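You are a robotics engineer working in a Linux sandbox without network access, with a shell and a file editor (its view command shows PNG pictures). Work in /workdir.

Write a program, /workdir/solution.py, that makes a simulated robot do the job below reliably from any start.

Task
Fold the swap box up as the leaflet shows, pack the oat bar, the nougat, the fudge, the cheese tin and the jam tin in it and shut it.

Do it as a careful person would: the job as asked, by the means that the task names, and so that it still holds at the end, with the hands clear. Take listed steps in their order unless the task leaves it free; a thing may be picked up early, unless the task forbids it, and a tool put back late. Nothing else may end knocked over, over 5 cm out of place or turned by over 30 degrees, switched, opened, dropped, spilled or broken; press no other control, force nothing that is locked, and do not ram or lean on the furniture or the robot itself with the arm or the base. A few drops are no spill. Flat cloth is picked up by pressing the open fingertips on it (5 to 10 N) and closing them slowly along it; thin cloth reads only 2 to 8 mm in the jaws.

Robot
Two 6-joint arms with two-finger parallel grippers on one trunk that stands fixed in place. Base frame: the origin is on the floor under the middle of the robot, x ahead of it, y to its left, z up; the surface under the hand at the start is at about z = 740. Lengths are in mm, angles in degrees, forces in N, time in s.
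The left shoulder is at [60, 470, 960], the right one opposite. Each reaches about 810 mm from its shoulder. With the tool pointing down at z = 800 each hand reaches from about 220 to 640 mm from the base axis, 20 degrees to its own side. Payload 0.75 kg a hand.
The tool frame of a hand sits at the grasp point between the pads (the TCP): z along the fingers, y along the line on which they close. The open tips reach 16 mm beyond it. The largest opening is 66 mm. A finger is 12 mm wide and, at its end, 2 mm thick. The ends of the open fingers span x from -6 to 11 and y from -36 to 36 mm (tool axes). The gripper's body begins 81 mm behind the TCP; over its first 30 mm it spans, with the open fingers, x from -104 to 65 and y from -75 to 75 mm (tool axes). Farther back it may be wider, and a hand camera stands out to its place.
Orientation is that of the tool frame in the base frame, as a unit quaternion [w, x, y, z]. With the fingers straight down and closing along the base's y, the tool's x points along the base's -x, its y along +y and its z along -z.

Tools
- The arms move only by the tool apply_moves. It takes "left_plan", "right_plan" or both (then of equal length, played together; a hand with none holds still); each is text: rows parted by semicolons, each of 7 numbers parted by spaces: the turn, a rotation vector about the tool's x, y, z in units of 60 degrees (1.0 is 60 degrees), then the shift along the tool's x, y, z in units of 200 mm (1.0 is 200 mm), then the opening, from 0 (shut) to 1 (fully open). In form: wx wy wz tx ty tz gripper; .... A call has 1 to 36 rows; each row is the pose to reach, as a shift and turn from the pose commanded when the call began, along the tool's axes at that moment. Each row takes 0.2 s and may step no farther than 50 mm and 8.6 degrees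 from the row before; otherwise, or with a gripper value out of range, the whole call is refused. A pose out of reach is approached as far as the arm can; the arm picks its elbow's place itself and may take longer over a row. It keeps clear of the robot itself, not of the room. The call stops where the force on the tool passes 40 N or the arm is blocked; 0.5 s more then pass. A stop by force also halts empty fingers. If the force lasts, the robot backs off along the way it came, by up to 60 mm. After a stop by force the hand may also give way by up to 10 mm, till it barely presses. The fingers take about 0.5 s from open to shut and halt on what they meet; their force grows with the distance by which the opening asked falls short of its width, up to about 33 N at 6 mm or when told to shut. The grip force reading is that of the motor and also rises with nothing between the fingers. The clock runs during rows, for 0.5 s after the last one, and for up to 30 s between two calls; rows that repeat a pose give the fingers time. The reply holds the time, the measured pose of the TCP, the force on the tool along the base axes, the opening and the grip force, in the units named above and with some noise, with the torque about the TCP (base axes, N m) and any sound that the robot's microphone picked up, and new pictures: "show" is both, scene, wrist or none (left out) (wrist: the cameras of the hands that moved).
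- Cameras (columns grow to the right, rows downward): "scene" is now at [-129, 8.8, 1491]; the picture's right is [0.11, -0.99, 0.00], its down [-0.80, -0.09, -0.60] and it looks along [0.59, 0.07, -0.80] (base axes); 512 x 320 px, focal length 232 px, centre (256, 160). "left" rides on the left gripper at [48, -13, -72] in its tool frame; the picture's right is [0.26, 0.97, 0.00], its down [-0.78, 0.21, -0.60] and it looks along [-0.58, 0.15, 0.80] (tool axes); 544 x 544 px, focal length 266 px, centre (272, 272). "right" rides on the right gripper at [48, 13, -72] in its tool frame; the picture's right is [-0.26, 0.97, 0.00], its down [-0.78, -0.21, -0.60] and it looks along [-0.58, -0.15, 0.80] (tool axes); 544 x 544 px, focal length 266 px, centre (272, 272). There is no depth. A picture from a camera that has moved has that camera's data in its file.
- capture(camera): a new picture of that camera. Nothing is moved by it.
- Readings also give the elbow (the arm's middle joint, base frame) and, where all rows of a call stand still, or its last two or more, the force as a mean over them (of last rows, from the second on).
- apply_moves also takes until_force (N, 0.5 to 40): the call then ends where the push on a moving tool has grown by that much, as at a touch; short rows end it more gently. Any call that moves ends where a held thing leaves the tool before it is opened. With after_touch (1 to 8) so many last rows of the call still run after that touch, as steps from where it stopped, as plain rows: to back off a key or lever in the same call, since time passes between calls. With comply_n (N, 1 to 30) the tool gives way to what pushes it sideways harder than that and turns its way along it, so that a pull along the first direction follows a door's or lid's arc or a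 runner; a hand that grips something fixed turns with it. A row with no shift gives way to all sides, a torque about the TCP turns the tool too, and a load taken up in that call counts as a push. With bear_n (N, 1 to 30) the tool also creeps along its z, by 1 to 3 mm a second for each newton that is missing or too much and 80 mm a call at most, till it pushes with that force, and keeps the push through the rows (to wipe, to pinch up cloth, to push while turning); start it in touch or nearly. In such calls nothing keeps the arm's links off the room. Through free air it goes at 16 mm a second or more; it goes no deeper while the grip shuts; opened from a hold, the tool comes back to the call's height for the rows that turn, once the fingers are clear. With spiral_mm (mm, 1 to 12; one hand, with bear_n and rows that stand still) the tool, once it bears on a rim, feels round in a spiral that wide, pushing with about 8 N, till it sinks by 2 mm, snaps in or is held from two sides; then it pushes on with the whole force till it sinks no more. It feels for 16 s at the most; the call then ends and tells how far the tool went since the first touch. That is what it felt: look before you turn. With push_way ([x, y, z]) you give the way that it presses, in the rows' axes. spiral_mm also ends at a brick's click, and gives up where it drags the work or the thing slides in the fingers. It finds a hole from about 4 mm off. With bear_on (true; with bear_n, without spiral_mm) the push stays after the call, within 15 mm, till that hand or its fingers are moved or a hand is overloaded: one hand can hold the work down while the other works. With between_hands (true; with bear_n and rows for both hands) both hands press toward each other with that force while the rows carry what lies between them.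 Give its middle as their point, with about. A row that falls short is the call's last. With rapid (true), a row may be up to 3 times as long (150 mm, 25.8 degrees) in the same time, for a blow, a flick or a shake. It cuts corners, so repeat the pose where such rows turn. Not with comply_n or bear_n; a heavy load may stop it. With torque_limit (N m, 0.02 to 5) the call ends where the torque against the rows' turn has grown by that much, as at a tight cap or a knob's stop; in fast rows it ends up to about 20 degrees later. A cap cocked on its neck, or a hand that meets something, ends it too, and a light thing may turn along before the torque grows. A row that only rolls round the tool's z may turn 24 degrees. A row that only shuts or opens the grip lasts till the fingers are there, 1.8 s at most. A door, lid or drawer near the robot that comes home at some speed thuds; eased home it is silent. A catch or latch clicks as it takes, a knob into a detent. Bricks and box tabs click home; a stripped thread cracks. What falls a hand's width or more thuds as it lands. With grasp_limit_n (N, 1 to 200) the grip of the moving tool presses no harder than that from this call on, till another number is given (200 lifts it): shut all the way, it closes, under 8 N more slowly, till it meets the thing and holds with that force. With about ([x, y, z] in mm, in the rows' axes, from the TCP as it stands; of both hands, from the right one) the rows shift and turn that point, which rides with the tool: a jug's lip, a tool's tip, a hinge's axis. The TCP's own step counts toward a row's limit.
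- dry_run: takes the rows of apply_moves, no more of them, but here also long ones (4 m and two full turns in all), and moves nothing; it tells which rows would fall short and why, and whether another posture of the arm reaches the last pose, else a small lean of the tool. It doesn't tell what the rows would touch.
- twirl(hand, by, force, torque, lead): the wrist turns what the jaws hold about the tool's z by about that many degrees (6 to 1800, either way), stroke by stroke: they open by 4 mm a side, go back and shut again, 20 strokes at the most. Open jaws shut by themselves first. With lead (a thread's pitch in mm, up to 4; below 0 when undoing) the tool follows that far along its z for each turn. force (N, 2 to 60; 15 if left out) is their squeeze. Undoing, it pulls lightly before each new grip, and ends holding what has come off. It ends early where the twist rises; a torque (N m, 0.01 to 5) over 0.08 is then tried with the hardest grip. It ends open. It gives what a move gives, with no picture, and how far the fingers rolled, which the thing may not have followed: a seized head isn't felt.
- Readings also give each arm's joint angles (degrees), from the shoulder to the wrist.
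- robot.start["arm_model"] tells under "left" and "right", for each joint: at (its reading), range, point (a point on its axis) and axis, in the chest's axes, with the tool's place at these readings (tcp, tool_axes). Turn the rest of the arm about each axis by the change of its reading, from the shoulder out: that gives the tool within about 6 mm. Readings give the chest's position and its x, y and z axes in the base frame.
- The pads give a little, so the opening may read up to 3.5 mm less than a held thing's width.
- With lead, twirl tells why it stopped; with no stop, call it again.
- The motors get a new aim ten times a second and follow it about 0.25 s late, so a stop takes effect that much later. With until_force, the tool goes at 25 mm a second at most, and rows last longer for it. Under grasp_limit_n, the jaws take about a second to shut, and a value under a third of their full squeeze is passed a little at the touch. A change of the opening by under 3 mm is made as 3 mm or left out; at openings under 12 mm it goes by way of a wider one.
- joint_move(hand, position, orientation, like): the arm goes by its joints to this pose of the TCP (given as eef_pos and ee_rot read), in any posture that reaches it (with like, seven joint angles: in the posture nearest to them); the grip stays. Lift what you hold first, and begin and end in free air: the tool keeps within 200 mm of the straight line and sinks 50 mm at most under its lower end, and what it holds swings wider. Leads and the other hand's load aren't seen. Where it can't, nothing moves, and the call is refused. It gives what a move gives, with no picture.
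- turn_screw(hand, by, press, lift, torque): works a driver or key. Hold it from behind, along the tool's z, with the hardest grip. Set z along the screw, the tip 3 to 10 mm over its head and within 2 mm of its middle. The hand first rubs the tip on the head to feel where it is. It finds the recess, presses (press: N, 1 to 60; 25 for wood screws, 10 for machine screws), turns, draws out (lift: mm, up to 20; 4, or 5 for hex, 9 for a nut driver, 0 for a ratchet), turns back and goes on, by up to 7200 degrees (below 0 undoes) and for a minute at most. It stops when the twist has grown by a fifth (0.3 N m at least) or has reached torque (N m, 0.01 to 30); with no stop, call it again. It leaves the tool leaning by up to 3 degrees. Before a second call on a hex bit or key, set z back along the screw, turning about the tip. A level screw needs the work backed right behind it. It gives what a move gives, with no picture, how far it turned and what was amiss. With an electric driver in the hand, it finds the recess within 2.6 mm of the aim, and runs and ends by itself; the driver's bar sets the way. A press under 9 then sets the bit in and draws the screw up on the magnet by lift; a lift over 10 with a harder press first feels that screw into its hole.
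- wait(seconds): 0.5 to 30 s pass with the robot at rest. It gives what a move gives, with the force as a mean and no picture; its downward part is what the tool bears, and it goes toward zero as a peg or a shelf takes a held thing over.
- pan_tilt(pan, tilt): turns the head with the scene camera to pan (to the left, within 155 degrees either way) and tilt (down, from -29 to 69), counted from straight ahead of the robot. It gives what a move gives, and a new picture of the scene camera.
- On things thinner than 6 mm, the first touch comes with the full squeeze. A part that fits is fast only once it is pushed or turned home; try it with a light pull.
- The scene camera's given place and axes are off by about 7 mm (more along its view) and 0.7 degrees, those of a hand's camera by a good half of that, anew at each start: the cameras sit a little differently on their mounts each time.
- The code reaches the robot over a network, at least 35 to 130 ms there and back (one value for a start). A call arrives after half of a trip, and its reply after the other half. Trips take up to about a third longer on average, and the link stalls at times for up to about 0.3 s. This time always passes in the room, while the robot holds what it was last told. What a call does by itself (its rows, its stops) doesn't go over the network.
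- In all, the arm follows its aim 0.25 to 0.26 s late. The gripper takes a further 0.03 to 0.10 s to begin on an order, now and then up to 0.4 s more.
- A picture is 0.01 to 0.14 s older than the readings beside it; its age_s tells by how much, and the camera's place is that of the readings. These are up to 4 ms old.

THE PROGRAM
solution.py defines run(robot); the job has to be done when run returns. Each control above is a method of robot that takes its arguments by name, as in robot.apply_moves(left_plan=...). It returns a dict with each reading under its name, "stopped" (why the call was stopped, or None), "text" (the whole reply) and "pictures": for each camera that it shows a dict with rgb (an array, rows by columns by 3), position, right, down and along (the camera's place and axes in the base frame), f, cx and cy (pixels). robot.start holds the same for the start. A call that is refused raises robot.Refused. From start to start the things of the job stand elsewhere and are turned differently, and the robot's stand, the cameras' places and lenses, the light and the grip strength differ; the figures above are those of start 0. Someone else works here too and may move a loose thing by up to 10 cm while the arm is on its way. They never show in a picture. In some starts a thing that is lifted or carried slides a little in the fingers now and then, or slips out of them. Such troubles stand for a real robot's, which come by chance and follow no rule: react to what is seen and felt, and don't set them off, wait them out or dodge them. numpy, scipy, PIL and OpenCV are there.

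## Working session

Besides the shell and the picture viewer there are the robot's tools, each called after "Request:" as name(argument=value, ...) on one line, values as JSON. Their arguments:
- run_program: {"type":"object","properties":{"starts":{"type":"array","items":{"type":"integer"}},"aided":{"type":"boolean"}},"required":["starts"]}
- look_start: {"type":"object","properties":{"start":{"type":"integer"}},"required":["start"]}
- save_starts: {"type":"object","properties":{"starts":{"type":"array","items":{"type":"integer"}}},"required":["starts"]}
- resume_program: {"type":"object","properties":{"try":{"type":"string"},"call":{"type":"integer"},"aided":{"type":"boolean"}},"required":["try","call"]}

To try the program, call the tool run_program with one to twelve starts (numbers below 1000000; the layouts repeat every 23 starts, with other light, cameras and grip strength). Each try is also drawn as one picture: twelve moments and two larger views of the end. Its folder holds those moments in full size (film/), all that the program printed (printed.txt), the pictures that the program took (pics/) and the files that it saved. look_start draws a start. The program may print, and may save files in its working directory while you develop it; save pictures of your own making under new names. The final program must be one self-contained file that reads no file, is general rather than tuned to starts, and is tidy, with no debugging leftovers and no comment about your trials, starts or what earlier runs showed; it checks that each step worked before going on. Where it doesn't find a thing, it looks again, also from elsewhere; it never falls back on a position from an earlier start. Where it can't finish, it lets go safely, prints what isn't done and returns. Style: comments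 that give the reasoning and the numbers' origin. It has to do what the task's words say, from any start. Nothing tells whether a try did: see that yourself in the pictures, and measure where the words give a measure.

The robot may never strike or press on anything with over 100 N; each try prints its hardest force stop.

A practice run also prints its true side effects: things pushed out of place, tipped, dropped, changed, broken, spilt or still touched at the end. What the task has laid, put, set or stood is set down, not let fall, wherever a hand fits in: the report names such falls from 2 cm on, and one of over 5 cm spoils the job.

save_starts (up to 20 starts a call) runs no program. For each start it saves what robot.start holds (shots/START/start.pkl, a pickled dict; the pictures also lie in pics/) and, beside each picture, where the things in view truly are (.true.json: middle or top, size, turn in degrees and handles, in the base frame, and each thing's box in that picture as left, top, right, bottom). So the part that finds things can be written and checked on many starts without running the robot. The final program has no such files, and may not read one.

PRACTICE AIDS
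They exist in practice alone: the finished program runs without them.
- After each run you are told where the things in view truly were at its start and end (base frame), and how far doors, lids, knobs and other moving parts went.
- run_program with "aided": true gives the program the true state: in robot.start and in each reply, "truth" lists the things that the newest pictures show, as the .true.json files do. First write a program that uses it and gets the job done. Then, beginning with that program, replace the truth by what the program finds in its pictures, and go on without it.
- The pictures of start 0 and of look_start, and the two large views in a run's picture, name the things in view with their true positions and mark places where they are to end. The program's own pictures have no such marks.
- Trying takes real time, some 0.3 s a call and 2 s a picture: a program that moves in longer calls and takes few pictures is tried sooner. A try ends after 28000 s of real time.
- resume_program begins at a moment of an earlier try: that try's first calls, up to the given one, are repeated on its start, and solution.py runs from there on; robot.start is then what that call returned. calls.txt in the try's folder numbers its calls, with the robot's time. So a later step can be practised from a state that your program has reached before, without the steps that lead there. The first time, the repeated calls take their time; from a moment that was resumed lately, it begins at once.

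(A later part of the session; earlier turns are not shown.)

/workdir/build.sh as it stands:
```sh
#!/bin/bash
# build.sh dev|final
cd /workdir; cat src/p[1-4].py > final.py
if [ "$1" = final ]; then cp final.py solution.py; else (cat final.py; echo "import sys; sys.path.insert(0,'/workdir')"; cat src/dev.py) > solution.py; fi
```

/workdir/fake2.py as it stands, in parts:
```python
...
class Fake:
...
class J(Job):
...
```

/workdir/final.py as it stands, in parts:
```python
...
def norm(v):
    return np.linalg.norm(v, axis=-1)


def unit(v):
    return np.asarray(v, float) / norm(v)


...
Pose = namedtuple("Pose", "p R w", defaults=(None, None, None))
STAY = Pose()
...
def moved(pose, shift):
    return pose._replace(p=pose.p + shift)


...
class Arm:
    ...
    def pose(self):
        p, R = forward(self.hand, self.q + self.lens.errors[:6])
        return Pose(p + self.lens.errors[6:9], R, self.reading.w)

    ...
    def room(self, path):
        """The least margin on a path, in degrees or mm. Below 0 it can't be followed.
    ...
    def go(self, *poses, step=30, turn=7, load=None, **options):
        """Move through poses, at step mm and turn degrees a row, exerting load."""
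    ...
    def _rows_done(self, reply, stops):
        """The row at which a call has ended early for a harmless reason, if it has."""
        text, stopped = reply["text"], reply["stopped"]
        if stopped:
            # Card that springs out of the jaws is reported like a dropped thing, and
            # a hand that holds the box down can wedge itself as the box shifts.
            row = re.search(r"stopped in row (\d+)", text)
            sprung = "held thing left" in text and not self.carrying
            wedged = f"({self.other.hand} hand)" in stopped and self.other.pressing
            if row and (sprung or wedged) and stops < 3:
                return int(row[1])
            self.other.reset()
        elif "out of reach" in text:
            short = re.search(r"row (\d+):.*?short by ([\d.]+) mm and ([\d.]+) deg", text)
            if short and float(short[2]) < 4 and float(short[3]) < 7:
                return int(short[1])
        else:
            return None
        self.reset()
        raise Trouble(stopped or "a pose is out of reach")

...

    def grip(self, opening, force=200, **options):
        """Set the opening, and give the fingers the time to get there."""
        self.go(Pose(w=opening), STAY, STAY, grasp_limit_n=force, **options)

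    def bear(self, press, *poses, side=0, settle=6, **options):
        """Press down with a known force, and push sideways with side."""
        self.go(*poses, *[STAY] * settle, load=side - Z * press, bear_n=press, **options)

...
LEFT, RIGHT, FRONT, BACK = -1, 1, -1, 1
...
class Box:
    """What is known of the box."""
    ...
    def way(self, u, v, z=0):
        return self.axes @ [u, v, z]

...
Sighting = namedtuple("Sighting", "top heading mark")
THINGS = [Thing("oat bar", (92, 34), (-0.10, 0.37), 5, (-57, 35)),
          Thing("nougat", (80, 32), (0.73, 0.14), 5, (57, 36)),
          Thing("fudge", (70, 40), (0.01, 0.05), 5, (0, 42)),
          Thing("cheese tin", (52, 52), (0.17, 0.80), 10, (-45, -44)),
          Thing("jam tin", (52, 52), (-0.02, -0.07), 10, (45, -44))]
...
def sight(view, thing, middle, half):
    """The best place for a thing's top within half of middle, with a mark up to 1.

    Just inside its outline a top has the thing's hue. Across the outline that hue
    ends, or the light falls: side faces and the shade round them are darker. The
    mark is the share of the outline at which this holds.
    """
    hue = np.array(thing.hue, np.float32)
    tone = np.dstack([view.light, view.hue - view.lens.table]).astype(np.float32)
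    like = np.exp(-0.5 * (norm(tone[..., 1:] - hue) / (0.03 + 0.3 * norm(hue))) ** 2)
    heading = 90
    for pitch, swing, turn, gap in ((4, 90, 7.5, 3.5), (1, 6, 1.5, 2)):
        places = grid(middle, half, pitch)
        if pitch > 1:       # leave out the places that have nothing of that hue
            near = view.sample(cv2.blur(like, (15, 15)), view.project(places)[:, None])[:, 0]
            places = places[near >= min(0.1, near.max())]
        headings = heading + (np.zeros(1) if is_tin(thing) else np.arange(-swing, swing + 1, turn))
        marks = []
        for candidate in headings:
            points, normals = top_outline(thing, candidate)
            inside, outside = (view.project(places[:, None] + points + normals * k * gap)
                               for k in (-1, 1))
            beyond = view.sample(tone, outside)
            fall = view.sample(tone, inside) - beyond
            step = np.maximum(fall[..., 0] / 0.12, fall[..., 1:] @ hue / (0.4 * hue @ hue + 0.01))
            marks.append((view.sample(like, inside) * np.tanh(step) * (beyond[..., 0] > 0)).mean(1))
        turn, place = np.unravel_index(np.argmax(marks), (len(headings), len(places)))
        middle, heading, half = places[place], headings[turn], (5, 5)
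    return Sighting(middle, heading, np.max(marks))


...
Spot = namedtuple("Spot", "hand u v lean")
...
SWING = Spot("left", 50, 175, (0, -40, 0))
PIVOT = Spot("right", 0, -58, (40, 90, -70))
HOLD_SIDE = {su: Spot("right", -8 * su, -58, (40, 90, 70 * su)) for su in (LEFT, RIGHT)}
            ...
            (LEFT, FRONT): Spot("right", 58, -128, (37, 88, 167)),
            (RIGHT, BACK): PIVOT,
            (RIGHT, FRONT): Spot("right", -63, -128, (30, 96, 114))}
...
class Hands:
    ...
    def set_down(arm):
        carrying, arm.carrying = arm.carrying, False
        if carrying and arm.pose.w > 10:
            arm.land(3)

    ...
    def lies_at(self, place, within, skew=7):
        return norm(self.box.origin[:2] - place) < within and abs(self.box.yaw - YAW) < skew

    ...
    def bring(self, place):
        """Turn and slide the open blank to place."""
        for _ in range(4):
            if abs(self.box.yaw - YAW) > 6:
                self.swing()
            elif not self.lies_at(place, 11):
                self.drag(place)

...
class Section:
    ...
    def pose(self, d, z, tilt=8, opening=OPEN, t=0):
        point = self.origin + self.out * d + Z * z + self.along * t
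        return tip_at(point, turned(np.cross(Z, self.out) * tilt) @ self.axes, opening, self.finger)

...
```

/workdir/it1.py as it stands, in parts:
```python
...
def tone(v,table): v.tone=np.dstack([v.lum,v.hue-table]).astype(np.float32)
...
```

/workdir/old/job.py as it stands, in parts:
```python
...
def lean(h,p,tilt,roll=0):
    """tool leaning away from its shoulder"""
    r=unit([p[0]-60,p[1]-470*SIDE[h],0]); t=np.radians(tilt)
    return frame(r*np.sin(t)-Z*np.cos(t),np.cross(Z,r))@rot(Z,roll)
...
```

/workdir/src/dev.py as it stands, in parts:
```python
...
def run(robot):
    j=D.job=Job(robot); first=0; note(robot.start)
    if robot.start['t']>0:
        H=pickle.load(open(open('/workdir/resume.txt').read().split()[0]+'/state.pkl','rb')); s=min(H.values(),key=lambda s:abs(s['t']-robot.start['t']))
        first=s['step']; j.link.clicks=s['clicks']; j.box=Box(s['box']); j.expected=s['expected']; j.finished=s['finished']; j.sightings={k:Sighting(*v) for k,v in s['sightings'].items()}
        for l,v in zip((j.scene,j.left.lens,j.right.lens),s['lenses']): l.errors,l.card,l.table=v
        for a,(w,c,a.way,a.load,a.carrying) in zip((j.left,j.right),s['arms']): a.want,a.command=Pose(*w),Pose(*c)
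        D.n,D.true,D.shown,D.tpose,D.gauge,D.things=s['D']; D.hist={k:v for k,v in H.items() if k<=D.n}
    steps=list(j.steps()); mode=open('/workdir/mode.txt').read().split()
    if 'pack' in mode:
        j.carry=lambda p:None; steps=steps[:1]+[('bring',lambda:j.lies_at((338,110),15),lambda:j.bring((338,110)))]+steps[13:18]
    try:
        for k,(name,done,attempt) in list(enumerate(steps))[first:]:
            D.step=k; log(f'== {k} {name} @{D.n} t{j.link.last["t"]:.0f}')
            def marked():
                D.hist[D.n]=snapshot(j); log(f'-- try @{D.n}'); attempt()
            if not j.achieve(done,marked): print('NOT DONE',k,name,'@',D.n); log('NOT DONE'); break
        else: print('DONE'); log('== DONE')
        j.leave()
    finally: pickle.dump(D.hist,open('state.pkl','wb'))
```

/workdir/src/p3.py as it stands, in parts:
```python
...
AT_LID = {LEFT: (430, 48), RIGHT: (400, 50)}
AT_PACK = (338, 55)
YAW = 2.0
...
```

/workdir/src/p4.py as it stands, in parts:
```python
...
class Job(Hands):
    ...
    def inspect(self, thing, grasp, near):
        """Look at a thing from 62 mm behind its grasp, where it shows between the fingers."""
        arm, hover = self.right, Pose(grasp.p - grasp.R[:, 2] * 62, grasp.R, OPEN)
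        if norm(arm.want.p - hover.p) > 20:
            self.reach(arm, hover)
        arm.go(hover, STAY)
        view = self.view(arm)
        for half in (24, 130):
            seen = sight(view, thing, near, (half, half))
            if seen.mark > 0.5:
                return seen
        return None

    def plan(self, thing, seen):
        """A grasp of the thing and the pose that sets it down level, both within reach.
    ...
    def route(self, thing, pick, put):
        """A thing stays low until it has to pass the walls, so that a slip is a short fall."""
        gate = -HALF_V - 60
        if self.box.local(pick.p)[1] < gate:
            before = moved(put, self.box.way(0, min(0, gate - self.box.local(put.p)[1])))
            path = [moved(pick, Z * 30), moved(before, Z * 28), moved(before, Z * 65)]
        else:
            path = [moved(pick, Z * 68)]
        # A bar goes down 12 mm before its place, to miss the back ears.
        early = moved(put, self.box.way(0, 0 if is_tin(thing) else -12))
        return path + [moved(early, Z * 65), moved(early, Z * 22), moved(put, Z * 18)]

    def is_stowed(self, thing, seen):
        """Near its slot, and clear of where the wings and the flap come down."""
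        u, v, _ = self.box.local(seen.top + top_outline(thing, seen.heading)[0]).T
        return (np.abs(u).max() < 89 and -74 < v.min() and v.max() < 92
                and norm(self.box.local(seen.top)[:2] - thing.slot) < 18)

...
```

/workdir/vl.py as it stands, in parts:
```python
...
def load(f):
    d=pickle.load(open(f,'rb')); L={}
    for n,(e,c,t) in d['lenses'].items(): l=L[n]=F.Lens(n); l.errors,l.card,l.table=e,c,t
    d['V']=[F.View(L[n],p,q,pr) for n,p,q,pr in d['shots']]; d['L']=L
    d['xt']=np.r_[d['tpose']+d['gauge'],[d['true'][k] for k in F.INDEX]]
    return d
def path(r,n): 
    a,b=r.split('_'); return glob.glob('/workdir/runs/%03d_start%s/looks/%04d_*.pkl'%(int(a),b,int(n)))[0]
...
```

```bash
cd /workdir; cat > ed.py <<'E'
p1,p2,p3,p4,dev=['/workdir/src/%s.py'%k for k in('p1','p2','p3','p4','dev')]
def sub(f,a,b,n=1):
    s=open(f).read(); assert s.count(a)>=1,(f,a); assert n==0 or s.count(a)==n,(f,a,s.count(a)); open(f,'w').write(s.replace(a,b))
def cut(f,a,b,new):
    """replace from marker a up to (not including) marker b"""
    s=open(f).read(); i=s.index(a); j=s.index(b,i); open(f,'w').write(s[:i]+new+s[j:])
E
python3 - <<'E'
from ed import *
cut(p1,'    def grip(self','    def bear(self','''    def grip(self, opening, force=200):
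        """Set the opening, and wait until the fingers are there or have met something."""
        self.go(Pose(w=opening), STAY, STAY, grasp_limit_n=force)
        for _ in range(5):
            width = self.pose.w
            if abs(width - opening) < 3:
                return
            self.go(STAY, STAY)
            if abs(self.pose.w - width) < 0.5:
                return

''')
sub(p1,'''            sprung = "held thing left" in text and not self.carrying
''','''            sprung = "held thing left" in text and not self.carrying
            self.carrying &= "held thing left" not in text
''')
cut(p2,'    like = np.exp(-0.5 * (norm(tone','    heading = 90','''    # Sheen and shade make a hue paler or deeper, but hardly change it otherwise.
    off = (tone[..., 1:] - hue) @ np.c_[unit(hue), unit(hue)[::-1] * [1, -1]]
    like = np.exp(-0.5 * norm(off / (0.03 + np.array([0.4, 0.15]) * norm(hue))) ** 2)
    like = like.astype(np.float32)
''')
sub(p2,'(0.4 * hue @ hue + 0.01)','(hue @ hue / 4 + 0.01)')
sub(p3,'PIVOT = Spot("right", 0, -58, (40, 90, -70))','PIVOT = Spot("right", 0, -58, (32, 75, 0))')
sub(p3,'(RIGHT, BACK): PIVOT,','(RIGHT, BACK): Spot("right", 0, -58, (40, 90, -70)),')
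sub(p3,'''        if carrying and arm.pose.w > 10:
''','''        if carrying:
''')
cut(p4,'        # A bar goes down 12 mm before its place','    def is_stowed','''        # It goes down as soon as it is 10 mm past the inner wall, and so misses the ears.
        inside = min(0, -74 + thing.size[0] / 2 - thing.slot[1])
        early = moved(put, self.box.way(0, inside))
        return path + [moved(early, Z * 62), moved(early, Z * 22), moved(put, Z * 16)]

''')
sub(p4,'''            if seen.mark > 0.5:
                return seen''','''            if seen.mark > 0.6:
                return seen''')
sub(dev,"j.lies_at((338,110),15),lambda:j.bring((338,110))","j.lies_at((338,62),15),lambda:j.bring((338,62))")
E
./build.sh dev; cat > /tmp/t4.py <<'E'
import sys; sys.path.insert(0,'/workdir')
from fake2 import *
import fake2
f=Fake(5); j=J(f); fake2.job=j
for x,y,yaw in [(338,55,2),(350,67,-3),(350,67,7),(326,43,7),(326,67,7),(326,43,-3)]:
    j.box=Box(np.r_[x,y,yaw,np.zeros(14)]); bad=[]; lean={}
    for st in range(20):
        T={t['name']:t for t in json.load(open(f'/workdir/shots/{st}/pics/000_scene.true.json'))['things']}
        for th in THINGS:
            if th.name not in T: continue
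            t=T[th.name]
            try:
                pick,put,top=j.plan(th,Sighting(np.r_[t['centre'][:2],759],t['yaw']%180,1))
                if top[1]<-100: bad.append((st,th.name[:3]))
                elif j.right.room(j.route(th,pick,put))<-6: bad.append((st,th.name[:3],'route',round(j.right.room(j.route(th,pick,put)),0)))
                lean.setdefault(th.name[:3],[]).append(round(np.degrees(np.arccos(-put.R[2,2]))))
            except Trouble: bad.append((st,th.name[:3],'X'))
    print(x,y,yaw,bad[:8],len(bad),{k:(min(v),max(v)) for k,v in lean.items()},flush=True)
E
time OMP_NUM_THREADS=1 python3 /tmp/t4.py
```

```text
338 55 2 [(15, 'oat')] 1 {'oat': (10, 21), 'nou': (30, 30), 'fud': (17, 20), 'che': (0, 0), 'jam': (5, 5)}
350 67 -3 [(15, 'oat')] 1 {'oat': (13, 25), 'nou': (35, 35), 'fud': (21, 25), 'che': (0, 0), 'jam': (5, 5)}
350 67 7 [(15, 'oat')] 1 {'oat': (10, 25), 'nou': (29, 36), 'fud': (21, 25), 'che': (0, 0), 'jam': (10, 10)}
326 43 7 [(15, 'oat')] 1 {'oat': (0, 15), 'nou': (25, 25), 'fud': (13, 15), 'che': (0, 0), 'jam': (0, 0)}
326 67 7 [(15, 'oat')] 1 {'oat': (10, 25), 'nou': (26, 26), 'fud': (17, 20), 'che': (0, 0), 'jam': (5, 5)}
326 43 -3 [(15, 'oat')] 1 {'oat': (5, 18), 'nou': (20, 20), 'fud': (13, 15), 'che': (0, 0), 'jam': (0, 0)}
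real	0m21.713s
user	0m21.252s
sys	0m0.073s
```

```bash
cd /workdir; sed -i 's/^AT_PACK = (338, 55)/AT_PACK = (336, 50)/' src/p3.py; ./build.sh dev; export OMP_NUM_THREADS=1; seq 0 19 | xargs -P2 -I{} sh -c 'python3 fake2.py {} $(( ({} % 3 - 1) * 5 )) 2>&1 | grep -v ^calls | sed "s/^/{}: /" | cut -c1-150 | head -4'
```

```text
2:   WARN 112 ['prise:1418', 'side:1394', 'achieve:1368'] hands 11.0
5:   WARN 112 ['prise:1418', 'side:1394', 'achieve:1368'] hands 11.0
8:   WARN 129 ['prise:1418', 'side:1394', 'achieve:1368'] hands 11.0
11:   WARN 128 ['prise:1418', 'side:1394', 'achieve:1368'] hands 11.0
14:   WARN 129 ['prise:1418', 'side:1394', 'achieve:1368'] hands 11.0
17:   WARN 112 ['prise:1418', 'side:1394', 'achieve:1368'] hands 11.0
```

```bash
cd /workdir; : > mode.txt
```

```text
(no output)
```

Request:
run_program(starts=[0,1,4,6,7,8,9,10], aided=true)

```text
start 0: the program ran to its end; ended at 1474 s after 944 calls; force stops 0; side effects: none; picture: runs/083_start0/film.png
truly, at the start (base frame, mm): swap box middle [438.0, 59.0, 741.0], turned 7.0 degrees; oat bar middle [308.0, -228.0, 749.0], turned -107.0 degrees; swap box inside top [438.0, 61.0, 743.0], turned 7.0 degrees; nougat middle [391.0, -214.0, 749.0], turned -106.0 degrees; fudge middle [455.0, -247.0, 748.0], turned -93.0 degrees; cheese tin middle [252.0, -349.0, 749.0], turned -81.0 degrees; jam tin middle [475.0, -328.0, 749.0], turned -88.0 degrees; swap box left side middle [313.0, 44.0, 741.0], turned to 0.0 degrees (shut 90.0, open 0.0); swap box left front ear middle [327.0, -73.0, 741.0], turned to -0.0 degrees (shut 90.0, open 0.0); swap box front wall middle [452.0, -56.0, 741.0], turned to -0.0 degrees (shut 90.0, open 0.0); swap box wall top middle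 [455.0, -84.0, 741.0], turned to -0.0 degrees (shut 90.0, open 0.0); swap box left back ear middle [299.0, 159.0, 741.0], turned to 0.0 degrees (shut 90.0, open 0.0); swap box inner wall middle [459.0, -111.0, 741.0], turned to 0.0 degrees (shut 90.0, open 0.0); swap box back wall middle [424.0, 175.0, 741.0], turned to -0.0 degrees (shut 90.0, open 0.0); swap box right side middle [563.0, 74.0, 741.0], turned to 0.0 degrees (shut 90.0, open 0.0); swap box right front ear middle [577.0, -42.0, 741.0], turned to -0.0 degrees (shut 90.0, open 0.0)
truly, at the end (base frame, mm): swap box inside top [348.0, 75.0, 743.0], turned 2.0 degrees; swap box wall top middle [352.0, -15.0, 791.0], turned to 82.8 degrees (shut 90.0, open 0.0); swap box front wall middle [352.0, -19.0, 766.0], turned to 89.5 degrees (shut 90.0, open 0.0); swap box inner wall middle [351.0, -12.0, 767.0], turned to 96.3 degrees (shut 90.0, open 0.0); swap box back wall middle [344.0, 166.0, 766.0], turned to 87.6 degrees (shut 90.0, open 0.0); swap box lid middle [348.0, 80.0, 787.0], turned to 94.6 degrees (shut 90.0, open 0.0); swap box left back ear middle [271.0, 158.0, 766.0], turned to 89.5 degrees (shut 90.0, open 0.0); swap box right side middle [449.0, 77.0, 766.0], turned to 91.0 degrees (shut 90.0, open 0.0); video camera middle [380.0, 550.0, 780.0], turned -90.0 degrees; swap box left side middle [247.0, 69.0, 766.0], turned to 90.7 degrees (shut 90.0, open 0.0); swap box left lid wing middle [251.0, 74.0, 768.0], turned to 91.4 degrees (shut 90.0, open 0.0); napkin middle [439.0, -580.0, 758.0], its own corners [[389.0, -492.0, 746.0], [350.0, -663.0, 746.0], [529.0, -679.0, 754.0], [530.0, -508.0, 746.0]], 34% lying open; wooden tray middle [440.0, -580.0, 755.0], turned -90.0 degrees
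truly, parts that move: swap box left side turns from 90 (shut) to 0 (open) degrees: 0 at the start, 0 to 161.5 on the way, 90.7 at the end; swap box left front ear turns from 90 (shut) to 0 (open) degrees: -0 at the start, -78.9 to 172.1 on the way, 89.6 at the end; swap box front wall turns from 90 (shut) to 0 (open) degrees: -0 at the start, -3.9 to 90.8 on the way, 89.5 at the end; swap box wall top turns from 90 (shut) to 0 (open) degrees: -0 at the start, -0.3 to 98.2 on the way, 82.8 at the end; swap box left back ear turns from 90 (shut) to 0 (open) degrees: 0 at the start, -78.9 to 172.1 on the way, 89.5 at the end; swap box inner wall turns from 90 (shut) to 0 (open) degrees: 0 at the start, -0.1 to 111.2 on the way, 96.3 at the end; swap box back wall turns from 90 (shut) to 0 (open) degrees: -0 at the start, -3 to 90.6 on the way, 87.6 at the end; swap box right side turns from 90 (shut) to 0 (open) degrees: 0 at the start, 0 to 161.2 on the way, 91 at the end
NOT DONE 18 shutting the lid @ 755

start 1: the program ran to its end; ended at 1333 s after 900 calls; force stops 0; side effects: none; picture: runs/083_start1/film.png
truly, at the start (base frame, mm): swap box middle [375.0, 21.0, 741.0], turned -6.0 degrees; oat bar middle [285.0, -239.0, 749.0], turned -89.0 degrees; swap box inside top [375.0, 23.0, 743.0], turned -6.0 degrees; nougat middle [383.0, -270.0, 749.0], turned -87.0 degrees; fudge middle [439.0, -239.0, 748.0], turned -87.0 degrees; cheese tin middle [260.0, -341.0, 749.0], turned -115.0 degrees; jam tin middle [499.0, -335.0, 749.0], turned -45.0 degrees; swap box front wall middle [363.0, -95.0, 741.0], turned to -0.0 degrees (shut 90.0, open 0.0); swap box left side middle [250.0, 34.0, 741.0], turned to 0.0 degrees (shut 90.0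, open 0.0); swap box wall top middle [360.0, -122.0, 741.0], turned to -0.0 degrees (shut 90.0, open 0.0); swap box left front ear middle [238.0, -83.0, 741.0], turned to -0.0 degrees (shut 90.0, open 0.0); swap box back wall middle [387.0, 137.0, 741.0], turned to -0.0 degrees (shut 90.0, open 0.0); swap box inner wall middle [357.0, -150.0, 741.0], turned to 0.0 degrees (shut 90.0, open 0.0); swap box right side middle [501.0, 8.0, 741.0], turned to 0.0 degrees (shut 90.0, open 0.0); swap box right front ear middle [488.0, -109.0, 741.0], turned to -0.0 degrees (shut 90.0, open 0.0); swap box left back ear middle [262.0, 149.0, 741.0], turned to 0.0 degrees (shut 90.0, open 0.0)
truly, at the end (base frame, mm): swap box middle [335.0, 52.0, 741.0], turned 3.0 degrees; oat bar middle [275.0, 86.0, 752.0], turned -88.0 degrees; swap box inside top [335.0, 54.0, 743.0], turned 3.0 degrees; nougat middle [390.0, 91.0, 752.0], turned -87.0 degrees; fudge middle [327.0, 96.0, 751.0], turned -88.0 degrees; cheese tin middle [260.0, -341.0, 749.0], turned -115.0 degrees; jam tin middle [499.0, -335.0, 749.0], turned -45.0 degrees; swap box lid flap middle [321.0, 346.0, 857.0], turned to 56.4 degrees (shut 90.0, open 0.0); swap box wall top middle [339.0, -36.0, 791.0], turned to 82.9 degrees (shut 90.0, open 0.0); swap box front wall middle [339.0, -40.0, 766.0], turned to 89.5 degrees (shut 90.0, open 0.0); swap box inner wall middle [339.0, -33.0, 767.0], turned to 96.2 degrees (shut 90.0, open 0.0); swap box right lid wing middle [421.0, 265.0, 819.0], turned to 92.2 degrees (shut 90.0, open 0.0); swap box lid middle [325.0, 266.0, 800.0], turned to -1.5 degrees (shut 90.0, open 0.0); swap box left lid wing middle [229.0, 256.0, 819.0], turned to 92.2 degrees (shut 90.0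, open 0.0); swap box right side middle [436.0, 57.0, 766.0], turned to 90.7 degrees (shut 90.0, open 0.0); swap box left side middle [233.0, 47.0, 766.0], turned to 90.4 degrees (shut 90.0, open 0.0)
truly, parts that move: swap box front wall turns from 90 (shut) to 0 (open) degrees: -0 at the start, -0.2 to 91.1 on the way, 89.5 at the end; swap box left side turns from 90 (shut) to 0 (open) degrees: 0 at the start, 0 to 161.4 on the way, 90.4 at the end; swap box wall top turns from 90 (shut) to 0 (open) degrees: -0 at the start, -0.3 to 98.1 on the way, 82.9 at the end; swap box left front ear turns from 90 (shut) to 0 (open) degrees: -0 at the start, -78.8 to 172 on the way, 89.6 at the end; swap box back wall turns from 90 (shut) to 0 (open) degrees: -0 at the start, -2.6 to 36.5 on the way, 26.7 at the end; swap box inner wall turns from 90 (shut) to 0 (open) degrees: 0 at the start, 0 to 110.3 on the way, 96.2 at the end; swap box right side turns from 90 (shut) to 0 (open) degrees: 0 at the start, 0 to 160.5 on the way, 90.7 at the end; swap box right front ear turns from 90 (shut) to 0 (open) degrees: -0 at the start, -76.8 to 172 on the way, 89.6 at the end
Backing off: the fudge isn't in sight
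Backing off: the fudge isn't in sight
Backing off: the fudge isn't in sight
Backing off: the fudge isn't in sight
Backing off: the fudge isn't in sight
NOT DONE 15 packing the fudge @ 686

start 4: the program ran to its end; ended at 1378 s after 882 calls; force stops 0; side effects: none; picture: runs/083_start4/film.png
truly, at the start (base frame, mm): swap box middle [432.0, 105.0, 741.0], turned 14.0 degrees; oat bar middle [253.0, -235.0, 749.0], turned -55.0 degrees; swap box inside top [432.0, 107.0, 743.0], turned 14.0 degrees; nougat middle [372.0, -191.0, 749.0], turned -74.0 degrees; fudge middle [449.0, -206.0, 748.0], turned -70.0 degrees; cheese tin middle [276.0, -332.0, 749.0], turned -109.0 degrees; jam tin middle [510.0, -330.0, 749.0], turned -74.0 degrees; swap box left side middle [310.0, 75.0, 741.0], turned to 0.0 degrees (shut 90.0, open 0.0); swap box left front ear middle [339.0, -39.0, 741.0], turned to -0.0 degrees (shut 90.0, open 0.0); swap box front wall middle [461.0, -7.0, 741.0], turned to -0.0 degrees (shut 90.0, open 0.0); swap box wall top middle [467.0, -34.0, 741.0], turned to -0.0 degrees (shut 90.0, open 0.0); swap box left back ear middle [282.0, 187.0, 741.0], turned to 0.0 degrees (shut 90.0, open 0.0); swap box inner wall middle [474.0, -61.0, 741.0], turned to 0.0 degrees (shut 90.0, open 0.0); swap box back wall middle [404.0, 218.0, 741.0], turned to -0.0 degrees (shut 90.0, open 0.0); swap box right side middle [554.0, 136.0, 741.0], turned to 0.0 degrees (shut 90.0, open 0.0); swap box right front ear middle [583.0, 22.0, 741.0], turned to -0.0 degrees (shut 90.0, open 0.0)
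truly, at the end (base frame, mm): swap box middle [328.0, 51.0, 741.0], turned 1.0 degrees; swap box inside top [328.0, 53.0, 743.0], turned 1.0 degrees; swap box wall top middle [330.0, -37.0, 791.0], turned to 82.4 degrees (shut 90.0, open 0.0); swap box front wall middle [330.0, -41.0, 766.0], turned to 89.5 degrees (shut 90.0, open 0.0); swap box inner wall middle [330.0, -34.0, 767.0], turned to 96.7 degrees (shut 90.0, open 0.0); swap box lid flap middle [330.0, -29.0, 764.0], turned to 85.1 degrees (shut 90.0, open 0.0); swap box lid middle [328.0, 58.0, 787.0], turned to 94.6 degrees (shut 90.0, open 0.0); swap box right side middle [429.0, 53.0, 766.0], turned to 91.2 degrees (shut 90.0, open 0.0); swap box left side middle [227.0, 49.0, 766.0], turned to 90.1 degrees (shut 90.0, open 0.0); swap box left lid wing middle [232.0, 54.0, 768.0], turned to 91.2 degrees (shut 90.0, open 0.0); swap box back wall middle [327.0, 144.0, 766.0], turned to 87.6 degrees (shut 90.0, open 0.0); video camera middle [381.0, 551.0, 780.0], turned -89.0 degrees; napkin middle [439.0, -580.0, 758.0], its own corners [[389.0, -492.0, 746.0], [350.0, -663.0, 746.0], [529.0, -679.0, 754.0], [530.0, -508.0, 746.0]], 34% lying open; wooden tray middle [440.0, -580.0, 755.0], turned -90.0 degrees; box leaflet middle [700.0, 162.0, 873.0], turned -86.0 degrees
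truly, parts that move: swap box left side turns from 90 (shut) to 0 (open) degrees: 0 at the start, 0 to 159.7 on the way, 90.1 at the end; swap box left front ear turns from 90 (shut) to 0 (open) degrees: -0 at the start, -74.2 to 172.1 on the way, 89.6 at the end; swap box front wall turns from 90 (shut) to 0 (open) degrees: -0 at the start, -0.2 to 91 on the way, 89.5 at the end; swap box wall top turns from 90 (shut) to 0 (open) degrees: -0 at the start, -0.6 to 98.3 on the way, 82.4 at the end; swap box left back ear turns from 90 (shut) to 0 (open) degrees: 0 at the start, -74.2 to 172 on the way, 89.4 at the end; swap box inner wall turns from 90 (shut) to 0 (open) degrees: 0 at the start, -0.2 to 111.5 on the way, 96.7 at the end; swap box back wall turns from 90 (shut) to 0 (open) degrees: -0 at the start, -2.3 to 90.6 on the way, 87.6 at the end; swap box right side turns from 90 (shut) to 0 (open) degrees: 0 at the start, 0 to 161.5 on the way, 91.2 at the end
Backing off: the box can't be made out
Backing off: the box can't be made out
DONE

start 6: the program ran to its end; ended at 3498 s after 2714 calls; force stops 0; side effects: none; picture: runs/083_start6/film.png
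truly, at the start (base frame, mm): swap box middle [458.0, 55.0, 741.0], turned 7.0 degrees; oat bar middle [346.0, -203.0, 749.0], turned -112.0 degrees; swap box inside top [457.0, 57.0, 743.0], turned 7.0 degrees; nougat middle [494.0, -229.0, 749.0], turned -87.0 degrees; fudge middle [573.0, -208.0, 748.0], turned -71.0 degrees; cheese tin middle [310.0, -368.0, 749.0], turned -108.0 degrees; jam tin middle [505.0, -368.0, 749.0], turned -56.0 degrees; swap box left side middle [332.0, 40.0, 741.0], turned to 0.0 degrees (shut 90.0, open 0.0); swap box left front ear middle [346.0, -76.0, 741.0], turned to -0.0 degrees (shut 90.0, open 0.0); swap box left back ear middle [319.0, 155.0, 741.0], turned to 0.0 degrees (shut 90.0, open 0.0); swap box front wall middle [471.0, -60.0, 741.0], turned to -0.0 degrees (shut 90.0, open 0.0); swap box wall top middle [475.0, -88.0, 741.0], turned to -0.0 degrees (shut 90.0, open 0.0); swap box back wall middle [444.0, 171.0, 741.0], turned to -0.0 degrees (shut 90.0, open 0.0); swap box inner wall middle [478.0, -115.0, 741.0], turned to 0.0 degrees (shut 90.0, open 0.0); swap box right side middle [583.0, 70.0, 741.0], turned to 0.0 degrees (shut 90.0, open 0.0); swap box left lid wing middle [315.0, 270.0, 741.0], turned to 0.0 degrees (shut 90.0, open 0.0)
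truly, at the end (base frame, mm): swap box middle [343.0, 122.0, 741.0], turned -4.0 degrees; oat bar middle [346.0, -203.0, 749.0], turned -112.0 degrees; swap box inside top [343.0, 124.0, 743.0], turned -4.0 degrees; nougat middle [494.0, -229.0, 749.0], turned -87.0 degrees; fudge middle [573.0, -208.0, 748.0], turned -71.0 degrees; cheese tin middle [310.0, -368.0, 749.0], turned -108.0 degrees; jam tin middle [505.0, -368.0, 749.0], turned -56.0 degrees; swap box inner wall middle [332.0, -49.0, 742.0], turned to -0.1 degrees (shut 90.0, open 0.0); swap box wall top middle [334.0, -22.0, 742.0], turned to -0.0 degrees (shut 90.0, open 0.0); swap box right front ear middle [456.0, 4.0, 766.0], turned to -39.9 degrees (shut 90.0, open 0.0); swap box front wall middle [336.0, 6.0, 742.0], turned to 0.1 degrees (shut 90.0, open 0.0); swap box lid middle [357.0, 349.0, 742.0], turned to 0.0 degrees (shut 90.0, open 0.0); swap box left back ear middle [271.0, 221.0, 769.0], turned to 78.4 degrees (shut 90.0, open 0.0); swap box left front ear middle [262.0, 41.0, 769.0], turned to 93.7 degrees (shut 90.0, open 0.0); swap box back wall middle [350.0, 238.0, 741.0], turned to 0.0 degrees (shut 90.0, open 0.0); swap box right back ear middle [469.0, 224.0, 766.0], turned to -39.9 degrees (shut 90.0, open 0.0)
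truly, parts that move: swap box left side turns from 90 (shut) to 0 (open) degrees: 0 at the start, 0 to 159.8 on the way, 83.2 at the end; swap box left front ear turns from 90 (shut) to 0 (open) degrees: -0 at the start, -74.6 to 172 on the way, 93.7 at the end; swap box left back ear turns from 90 (shut) to 0 (open) degrees: 0 at the start, -74.5 to 172 on the way, 78.4 at the end; swap box front wall turns from 90 (shut) to 0 (open) degrees: -0 at the start, -0.3 to 1.3 on the way, 0.1 at the end; swap box wall top turns from 90 (shut) to 0 (open) degrees: -0 at the start, -0 to 1.7 on the way, -0 at the end; swap box back wall turns from 90 (shut) to 0 (open) degrees: -0 at the start, -1.4 to 0.3 on the way, 0 at the end; swap box inner wall turns from 90 (shut) to 0 (open) degrees: 0 at the start, -0.1 to 0 on the way, -0.1 at the end; swap box right side turns from 90 (shut) to 0 (open) degrees: 0 at the start, 0 to 161.5 on the way, 89.5 at the end
Backing off: the box can't be held
Backing off: the box can't be held
Backing off: the box can't be held
Backing off: the box can't be held
Backing off: the box can't be held
Backing off: the box can't be held
Backing off: the box can't be held
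Backing off: the box can't be held
NOT DONE 5 right_back_ear @ 2038

start 7: the program ran to its end; ended at 3551 s after 2694 calls; force stops 0; side effects: none; picture: runs/083_start7/film.png
truly, at the start (base frame, mm): swap box middle [425.0, 68.0, 741.0], turned 6.0 degrees; oat bar middle [356.0, -241.0, 749.0], turned -75.0 degrees; swap box inside top [425.0, 70.0, 743.0], turned 6.0 degrees; nougat middle [465.0, -305.0, 749.0], turned -89.0 degrees; fudge middle [507.0, -183.0, 748.0], turned -73.0 degrees; cheese tin middle [425.0, -398.0, 749.0], turned -78.0 degrees; jam tin middle [532.0, -383.0, 749.0], turned -99.0 degrees; swap box left side middle [300.0, 54.0, 741.0], turned to 0.0 degrees (shut 90.0, open 0.0); swap box left front ear middle [312.0, -63.0, 741.0], turned to -0.0 degrees (shut 90.0, open 0.0); swap box front wall middle [438.0, -48.0, 741.0], turned to -0.0 degrees (shut 90.0, open 0.0); swap box left back ear middle [287.0, 169.0, 741.0], turned to 0.0 degrees (shut 90.0, open 0.0); swap box wall top middle [441.0, -75.0, 741.0], turned to -0.0 degrees (shut 90.0, open 0.0); swap box back wall middle [412.0, 183.0, 741.0], turned to -0.0 degrees (shut 90.0, open 0.0); swap box inner wall middle [444.0, -103.0, 741.0], turned to 0.0 degrees (shut 90.0, open 0.0); swap box right side middle [550.0, 81.0, 741.0], turned to 0.0 degrees (shut 90.0, open 0.0); swap box right front ear middle [563.0, -35.0, 741.0], turned to -0.0 degrees (shut 90.0, open 0.0)
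truly, at the end (base frame, mm): swap box middle [338.0, 122.0, 742.0], turned -4.0 degrees; oat bar middle [356.0, -241.0, 749.0], turned -75.0 degrees; swap box inside top [338.0, 124.0, 743.0], turned -4.0 degrees; nougat middle [465.0, -305.0, 749.0], turned -89.0 degrees; fudge middle [507.0, -183.0, 748.0], turned -73.0 degrees; cheese tin middle [425.0, -398.0, 749.0], turned -78.0 degrees; jam tin middle [532.0, -383.0, 749.0], turned -99.0 degrees; swap box inner wall middle [327.0, -49.0, 742.0], turned to -0.1 degrees (shut 90.0, open 0.0); swap box wall top middle [328.0, -22.0, 742.0], turned to 0.0 degrees (shut 90.0, open 0.0); swap box right front ear middle [451.0, 4.0, 766.0], turned to -39.0 degrees (shut 90.0, open 0.0); swap box front wall middle [330.0, 6.0, 742.0], turned to 0.0 degrees (shut 90.0, open 0.0); swap box lid middle [353.0, 349.0, 742.0], turned to 0.0 degrees (shut 90.0, open 0.0); swap box left back ear middle [267.0, 219.0, 769.0], turned to 81.5 degrees (shut 90.0, open 0.0); swap box right back ear middle [464.0, 224.0, 766.0], turned to -39.1 degrees (shut 90.0, open 0.0); swap box left front ear middle [257.0, 40.0, 770.0], turned to 90.7 degrees (shut 90.0, open 0.0); swap box back wall middle [346.0, 238.0, 741.0], turned to -0.0 degrees (shut 90.0, open 0.0)
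truly, parts that move: swap box left side turns from 90 (shut) to 0 (open) degrees: 0 at the start, 0 to 159.7 on the way, 82.7 at the end; swap box left front ear turns from 90 (shut) to 0 (open) degrees: -0 at the start, -74.1 to 172.1 on the way, 90.7 at the end; swap box front wall turns from 90 (shut) to 0 (open) degrees: -0 at the start, -0.8 to 2 on the way, 0 at the end; swap box left back ear turns from 90 (shut) to 0 (open) degrees: 0 at the start, -74 to 172 on the way, 81.5 at the end; swap box wall top turns from 90 (shut) to 0 (open) degrees: -0 at the start, -0 to 1.8 on the way, 0 at the end; swap box back wall turns from 90 (shut) to 0 (open) degrees: -0 at the start, -2.5 to 0.3 on the way, -0 at the end; swap box inner wall turns from 90 (shut) to 0 (open) degrees: 0 at the start, -0.1 to 0 on the way, -0.1 at the end; swap box right side turns from 90 (shut) to 0 (open) degrees: 0 at the start, 0 to 161.2 on the way, 89.2 at the end
Backing off: the box can't be held
Backing off: the box can't be held
Backing off: the box can't be held
Backing off: the box can't be held
Backing off: the box can't be held
Backing off: the box can't be held
Backing off: the box can't be held
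Backing off: the box can't be held
NOT DONE 5 right_back_ear @ 2010

start 8: the program ran to its end; ended at 1386 s after 944 calls; force stops 0; side effects: none; picture: runs/083_start8/film.png
truly, at the start (base frame, mm): swap box middle [462.0, 86.0, 741.0], turned -14.0 degrees; oat bar middle [299.0, -237.0, 749.0], turned -102.0 degrees; swap box inside top [462.0, 88.0, 743.0], turned -14.0 degrees; nougat middle [428.0, -199.0, 749.0], turned -84.0 degrees; fudge middle [571.0, -197.0, 748.0], turned -61.0 degrees; cheese tin middle [380.0, -296.0, 749.0], turned -73.0 degrees; jam tin middle [493.0, -344.0, 749.0], turned -71.0 degrees; swap box left front ear middle [311.0, 3.0, 741.0], turned to -0.0 degrees (shut 90.0, open 0.0); swap box left side middle [340.0, 117.0, 741.0], turned to 0.0 degrees (shut 90.0, open 0.0); swap box front wall middle [434.0, -26.0, 741.0], turned to -0.0 degrees (shut 90.0, open 0.0); swap box wall top middle [427.0, -53.0, 741.0], turned to -0.0 degrees (shut 90.0, open 0.0); swap box inner wall middle [420.0, -80.0, 741.0], turned to 0.0 degrees (shut 90.0, open 0.0); napkin middle [489.0, -580.0, 758.0], its own corners [[439.0, -492.0, 746.0], [400.0, -663.0, 746.0], [579.0, -679.0, 754.0], [580.0, -508.0, 746.0]], 34% lying open; wooden tray middle [490.0, -580.0, 755.0], turned -90.0 degrees; swap box left back ear middle [368.0, 229.0, 741.0], turned to 0.0 degrees (shut 90.0, open 0.0); swap box right front ear middle [556.0, -58.0, 741.0], turned to -0.0 degrees (shut 90.0, open 0.0)
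truly, at the end (base frame, mm): swap box middle [326.0, 50.0, 741.0], turned 2.0 degrees; oat bar middle [267.0, 77.0, 752.0], turned -86.0 degrees; swap box inside top [326.0, 52.0, 743.0], turned 2.0 degrees; nougat middle [379.0, 89.0, 752.0], turned -86.0 degrees; fudge middle [324.0, 95.0, 751.0], turned -86.0 degrees; cheese tin middle [380.0, -296.0, 749.0], turned -73.0 degrees; jam tin middle [493.0, -344.0, 749.0], turned -71.0 degrees; swap box lid flap middle [313.0, 346.0, 856.0], turned to 56.8 degrees (shut 90.0, open 0.0); swap box wall top middle [329.0, -38.0, 791.0], turned to 82.4 degrees (shut 90.0, open 0.0); swap box front wall middle [329.0, -41.0, 766.0], turned to 89.5 degrees (shut 90.0, open 0.0); swap box inner wall middle [329.0, -34.0, 767.0], turned to 96.7 degrees (shut 90.0, open 0.0); swap box right lid wing middle [413.0, 263.0, 818.0], turned to 92.4 degrees (shut 90.0, open 0.0); swap box lid middle [317.0, 264.0, 799.0], turned to -1.3 degrees (shut 90.0, open 0.0); swap box left lid wing middle [221.0, 255.0, 818.0], turned to 92.3 degrees (shut 90.0, open 0.0); swap box right side middle [428.0, 54.0, 766.0], turned to 88.8 degrees (shut 90.0, open 0.0); swap box left side middle [224.0, 46.0, 766.0], turned to 90.4 degrees (shut 90.0, open 0.0)
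truly, parts that move: swap box left front ear turns from 90 (shut) to 0 (open) degrees: -0 at the start, -73.3 to 172.1 on the way, 89.6 at the end; swap box left side turns from 90 (shut) to 0 (open) degrees: 0 at the start, 0 to 159.4 on the way, 90.4 at the end; swap box front wall turns from 90 (shut) to 0 (open) degrees: -0 at the start, -1 to 91.1 on the way, 89.5 at the end; swap box wall top turns from 90 (shut) to 0 (open) degrees: -0 at the start, -0.2 to 98 on the way, 82.4 at the end; swap box inner wall turns from 90 (shut) to 0 (open) degrees: 0 at the start, 0 to 110.4 on the way, 96.7 at the end; swap box left back ear turns from 90 (shut) to 0 (open) degrees: 0 at the start, -73.3 to 172 on the way, 89.5 at the end; swap box right front ear turns from 90 (shut) to 0 (open) degrees: -0 at the start, -78.8 to 172.1 on the way, 89.6 at the end; swap box right side turns from 90 (shut) to 0 (open) degrees: 0 at the start, 0 to 161.2 on the way, 88.8 at the end
Backing off: stopped in row 7 (right hand): the held thing left the tool; the commanded pose is now the measured one
NOT DONE 15 packing the fudge @ 721

start 9: the program ran to its end; ended at 1331 s after 821 calls; force stops 0; side effects: none; picture: runs/083_start9/film.png
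truly, at the start (base frame, mm): swap box middle [425.0, 46.0, 741.0], turned 26.0 degrees; oat bar middle [278.0, -175.0, 749.0], turned -89.0 degrees; swap box inside top [424.0, 47.0, 743.0], turned 26.0 degrees; nougat middle [375.0, -233.0, 749.0], turned -75.0 degrees; fudge middle [534.0, -214.0, 748.0], turned -109.0 degrees; cheese tin middle [342.0, -323.0, 749.0], turned -77.0 degrees; jam tin middle [495.0, -328.0, 749.0], turned -103.0 degrees; swap box left side middle [312.0, -10.0, 741.0], turned to 0.0 degrees (shut 90.0, open 0.0); swap box left back ear middle [261.0, 94.0, 741.0], turned to 0.0 degrees (shut 90.0, open 0.0); swap box back wall middle [373.0, 150.0, 741.0], turned to -0.0 degrees (shut 90.0, open 0.0); swap box left front ear middle [364.0, -115.0, 741.0], turned to -0.0 degrees (shut 90.0, open 0.0); swap box front wall middle [476.0, -59.0, 741.0], turned to -0.0 degrees (shut 90.0, open 0.0); swap box inner wall middle [501.0, -108.0, 741.0], turned to -0.0 degrees (shut 90.0, open 0.0); swap box wall top middle [489.0, -84.0, 741.0], turned to -0.0 degrees (shut 90.0, open 0.0); napkin middle [489.0, -580.0, 758.0], its own corners [[439.0, -492.0, 746.0], [400.0, -663.0, 746.0], [579.0, -679.0, 754.0], [580.0, -508.0, 746.0]], 34% lying open; swap box right side middle [538.0, 101.0, 741.0], turned to 0.0 degrees (shut 90.0, open 0.0)
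truly, at the end (base frame, mm): swap box middle [326.0, 43.0, 741.0], turned 1.0 degrees; swap box inside top [326.0, 45.0, 743.0], turned 1.0 degrees; swap box wall top middle [328.0, -45.0, 791.0], turned to 82.2 degrees (shut 90.0, open 0.0); swap box front wall middle [328.0, -49.0, 766.0], turned to 89.5 degrees (shut 90.0, open 0.0); swap box inner wall middle [327.0, -42.0, 767.0], turned to 96.9 degrees (shut 90.0, open 0.0); swap box lid flap middle [327.0, -37.0, 764.0], turned to 85.1 degrees (shut 90.0, open 0.0); swap box lid middle [326.0, 50.0, 787.0], turned to 94.6 degrees (shut 90.0, open 0.0); swap box right side middle [427.0, 45.0, 766.0], turned to 89.9 degrees (shut 90.0, open 0.0); swap box left side middle [224.0, 41.0, 766.0], turned to 89.8 degrees (shut 90.0, open 0.0); swap box left lid wing middle [228.0, 46.0, 768.0], turned to 89.5 degrees (shut 90.0, open 0.0); video camera middle [430.0, 550.0, 780.0], turned -90.0 degrees; swap box back wall middle [324.0, 136.0, 766.0], turned to 87.6 degrees (shut 90.0, open 0.0); napkin middle [489.0, -580.0, 758.0], its own corners [[439.0, -492.0, 746.0], [400.0, -663.0, 746.0], [579.0, -679.0, 754.0], [580.0, -508.0, 746.0]], 34% lying open; wooden tray middle [490.0, -580.0, 755.0], turned -90.0 degrees
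truly, parts that move: swap box left side turns from 90 (shut) to 0 (open) degrees: 0 at the start, 0 to 160.9 on the way, 89.8 at the end; swap box left back ear turns from 90 (shut) to 0 (open) degrees: 0 at the start, -77.9 to 172 on the way, 89.4 at the end; swap box back wall turns from 90 (shut) to 0 (open) degrees: -0 at the start, -2.7 to 90.6 on the way, 87.6 at the end; swap box left front ear turns from 90 (shut) to 0 (open) degrees: -0 at the start, -77.9 to 172.1 on the way, 89.6 at the end; swap box front wall turns from 90 (shut) to 0 (open) degrees: -0 at the start, -0.5 to 91.1 on the way, 89.5 at the end; swap box inner wall turns from 90 (shut) to 0 (open) degrees: -0 at the start, -0 to 110.1 on the way, 96.9 at the end; swap box wall top turns from 90 (shut) to 0 (open) degrees: -0 at the start, -0.3 to 97.4 on the way, 82.2 at the end; swap box right side turns from 90 (shut) to 0 (open) degrees: 0 at the start, 0 to 160.4 on the way, 89.9 at the end
Backing off: the box can't be made out
DONE

start 10: the program ran to its end; ended at 1282 s after 765 calls; force stops 0; side effects: none; picture: runs/083_start10/film.png
truly, at the start (base frame, mm): swap box middle [351.0, 58.0, 741.0], turned 3.0 degrees; oat bar middle [240.0, -220.0, 749.0], turned -102.0 degrees; swap box inside top [351.0, 60.0, 743.0], turned 3.0 degrees; nougat middle [355.0, -246.0, 749.0], turned -90.0 degrees; fudge middle [501.0, -231.0, 748.0], turned -64.0 degrees; cheese tin middle [230.0, -323.0, 749.0], turned -104.0 degrees; jam tin middle [429.0, -332.0, 749.0], turned -100.0 degrees; swap box left front ear middle [232.0, -66.0, 741.0], turned to -0.0 degrees (shut 90.0, open 0.0); swap box front wall middle [358.0, -58.0, 741.0], turned to -0.0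 degrees (shut 90.0, open 0.0); swap box left side middle [226.0, 51.0, 741.0], turned to 0.0 degrees (shut 90.0, open 0.0); swap box wall top middle [359.0, -86.0, 741.0], turned to -0.0 degrees (shut 90.0, open 0.0); swap box inner wall middle [361.0, -113.0, 741.0], turned to 0.0 degrees (shut 90.0, open 0.0); swap box left back ear middle [219.0, 167.0, 741.0], turned to 0.0 degrees (shut 90.0, open 0.0); swap box back wall middle [345.0, 174.0, 741.0], turned to -0.0 degrees (shut 90.0, open 0.0); swap box right front ear middle [484.0, -52.0, 741.0], turned to -0.0 degrees (shut 90.0, open 0.0); swap box right side middle [477.0, 65.0, 741.0], turned to 0.0 degrees (shut 90.0, open 0.0)
truly, at the end (base frame, mm): swap box middle [333.0, 46.0, 741.0], turned 2.0 degrees; oat bar middle [277.0, 81.0, 752.0], turned -88.0 degrees; swap box inside top [333.0, 48.0, 743.0], turned 2.0 degrees; nougat middle [386.0, 86.0, 752.0], turned -88.0 degrees; fudge middle [332.0, 89.0, 751.0], turned -88.0 degrees; cheese tin middle [230.0, -323.0, 749.0], turned -104.0 degrees; jam tin middle [429.0, -332.0, 749.0], turned -100.0 degrees; swap box lid flap middle [323.0, 339.0, 860.0], turned to 55.9 degrees (shut 90.0, open 0.0); swap box wall top middle [337.0, -42.0, 791.0], turned to 82.2 degrees (shut 90.0, open 0.0); swap box front wall middle [337.0, -46.0, 766.0], turned to 89.5 degrees (shut 90.0, open 0.0); swap box inner wall middle [337.0, -39.0, 767.0], turned to 96.8 degrees (shut 90.0, open 0.0); swap box right lid wing middle [422.0, 257.0, 821.0], turned to 93.1 degrees (shut 90.0, open 0.0); swap box lid middle [326.0, 259.0, 802.0], turned to -1.3 degrees (shut 90.0, open 0.0); swap box left lid wing middle [230.0, 250.0, 821.0], turned to 92.6 degrees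 (shut 90.0, open 0.0); swap box right side middle [435.0, 50.0, 766.0], turned to 90.4 degrees (shut 90.0, open 0.0); swap box left side middle [232.0, 42.0, 766.0], turned to 90.3 degrees (shut 90.0, open 0.0)
truly, parts that move: swap box left front ear turns from 90 (shut) to 0 (open) degrees: -0 at the start, -78.8 to 172 on the way, 89.6 at the end; swap box front wall turns from 90 (shut) to 0 (open) degrees: -0 at the start, -0.2 to 90.8 on the way, 89.5 at the end; swap box left side turns from 90 (shut) to 0 (open) degrees: 0 at the start, 0 to 161.5 on the way, 90.3 at the end; swap box wall top turns from 90 (shut) to 0 (open) degrees: -0 at the start, -0.5 to 98 on the way, 82.2 at the end; swap box inner wall turns from 90 (shut) to 0 (open) degrees: 0 at the start, -0.2 to 110.2 on the way, 96.8 at the end; swap box left back ear turns from 90 (shut) to 0 (open) degrees: 0 at the start, -78.9 to 172 on the way, 93.2 at the end; swap box back wall turns from 90 (shut) to 0 (open) degrees: -0 at the start, -2.4 to 37.3 on the way, 27.4 at the end; swap box right front ear turns from 90 (shut) to 0 (open) degrees: -0 at the start, -78.1 to 172 on the way, 89.6 at the end
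NOT DONE 16 packing the cheese tin @ 599
```

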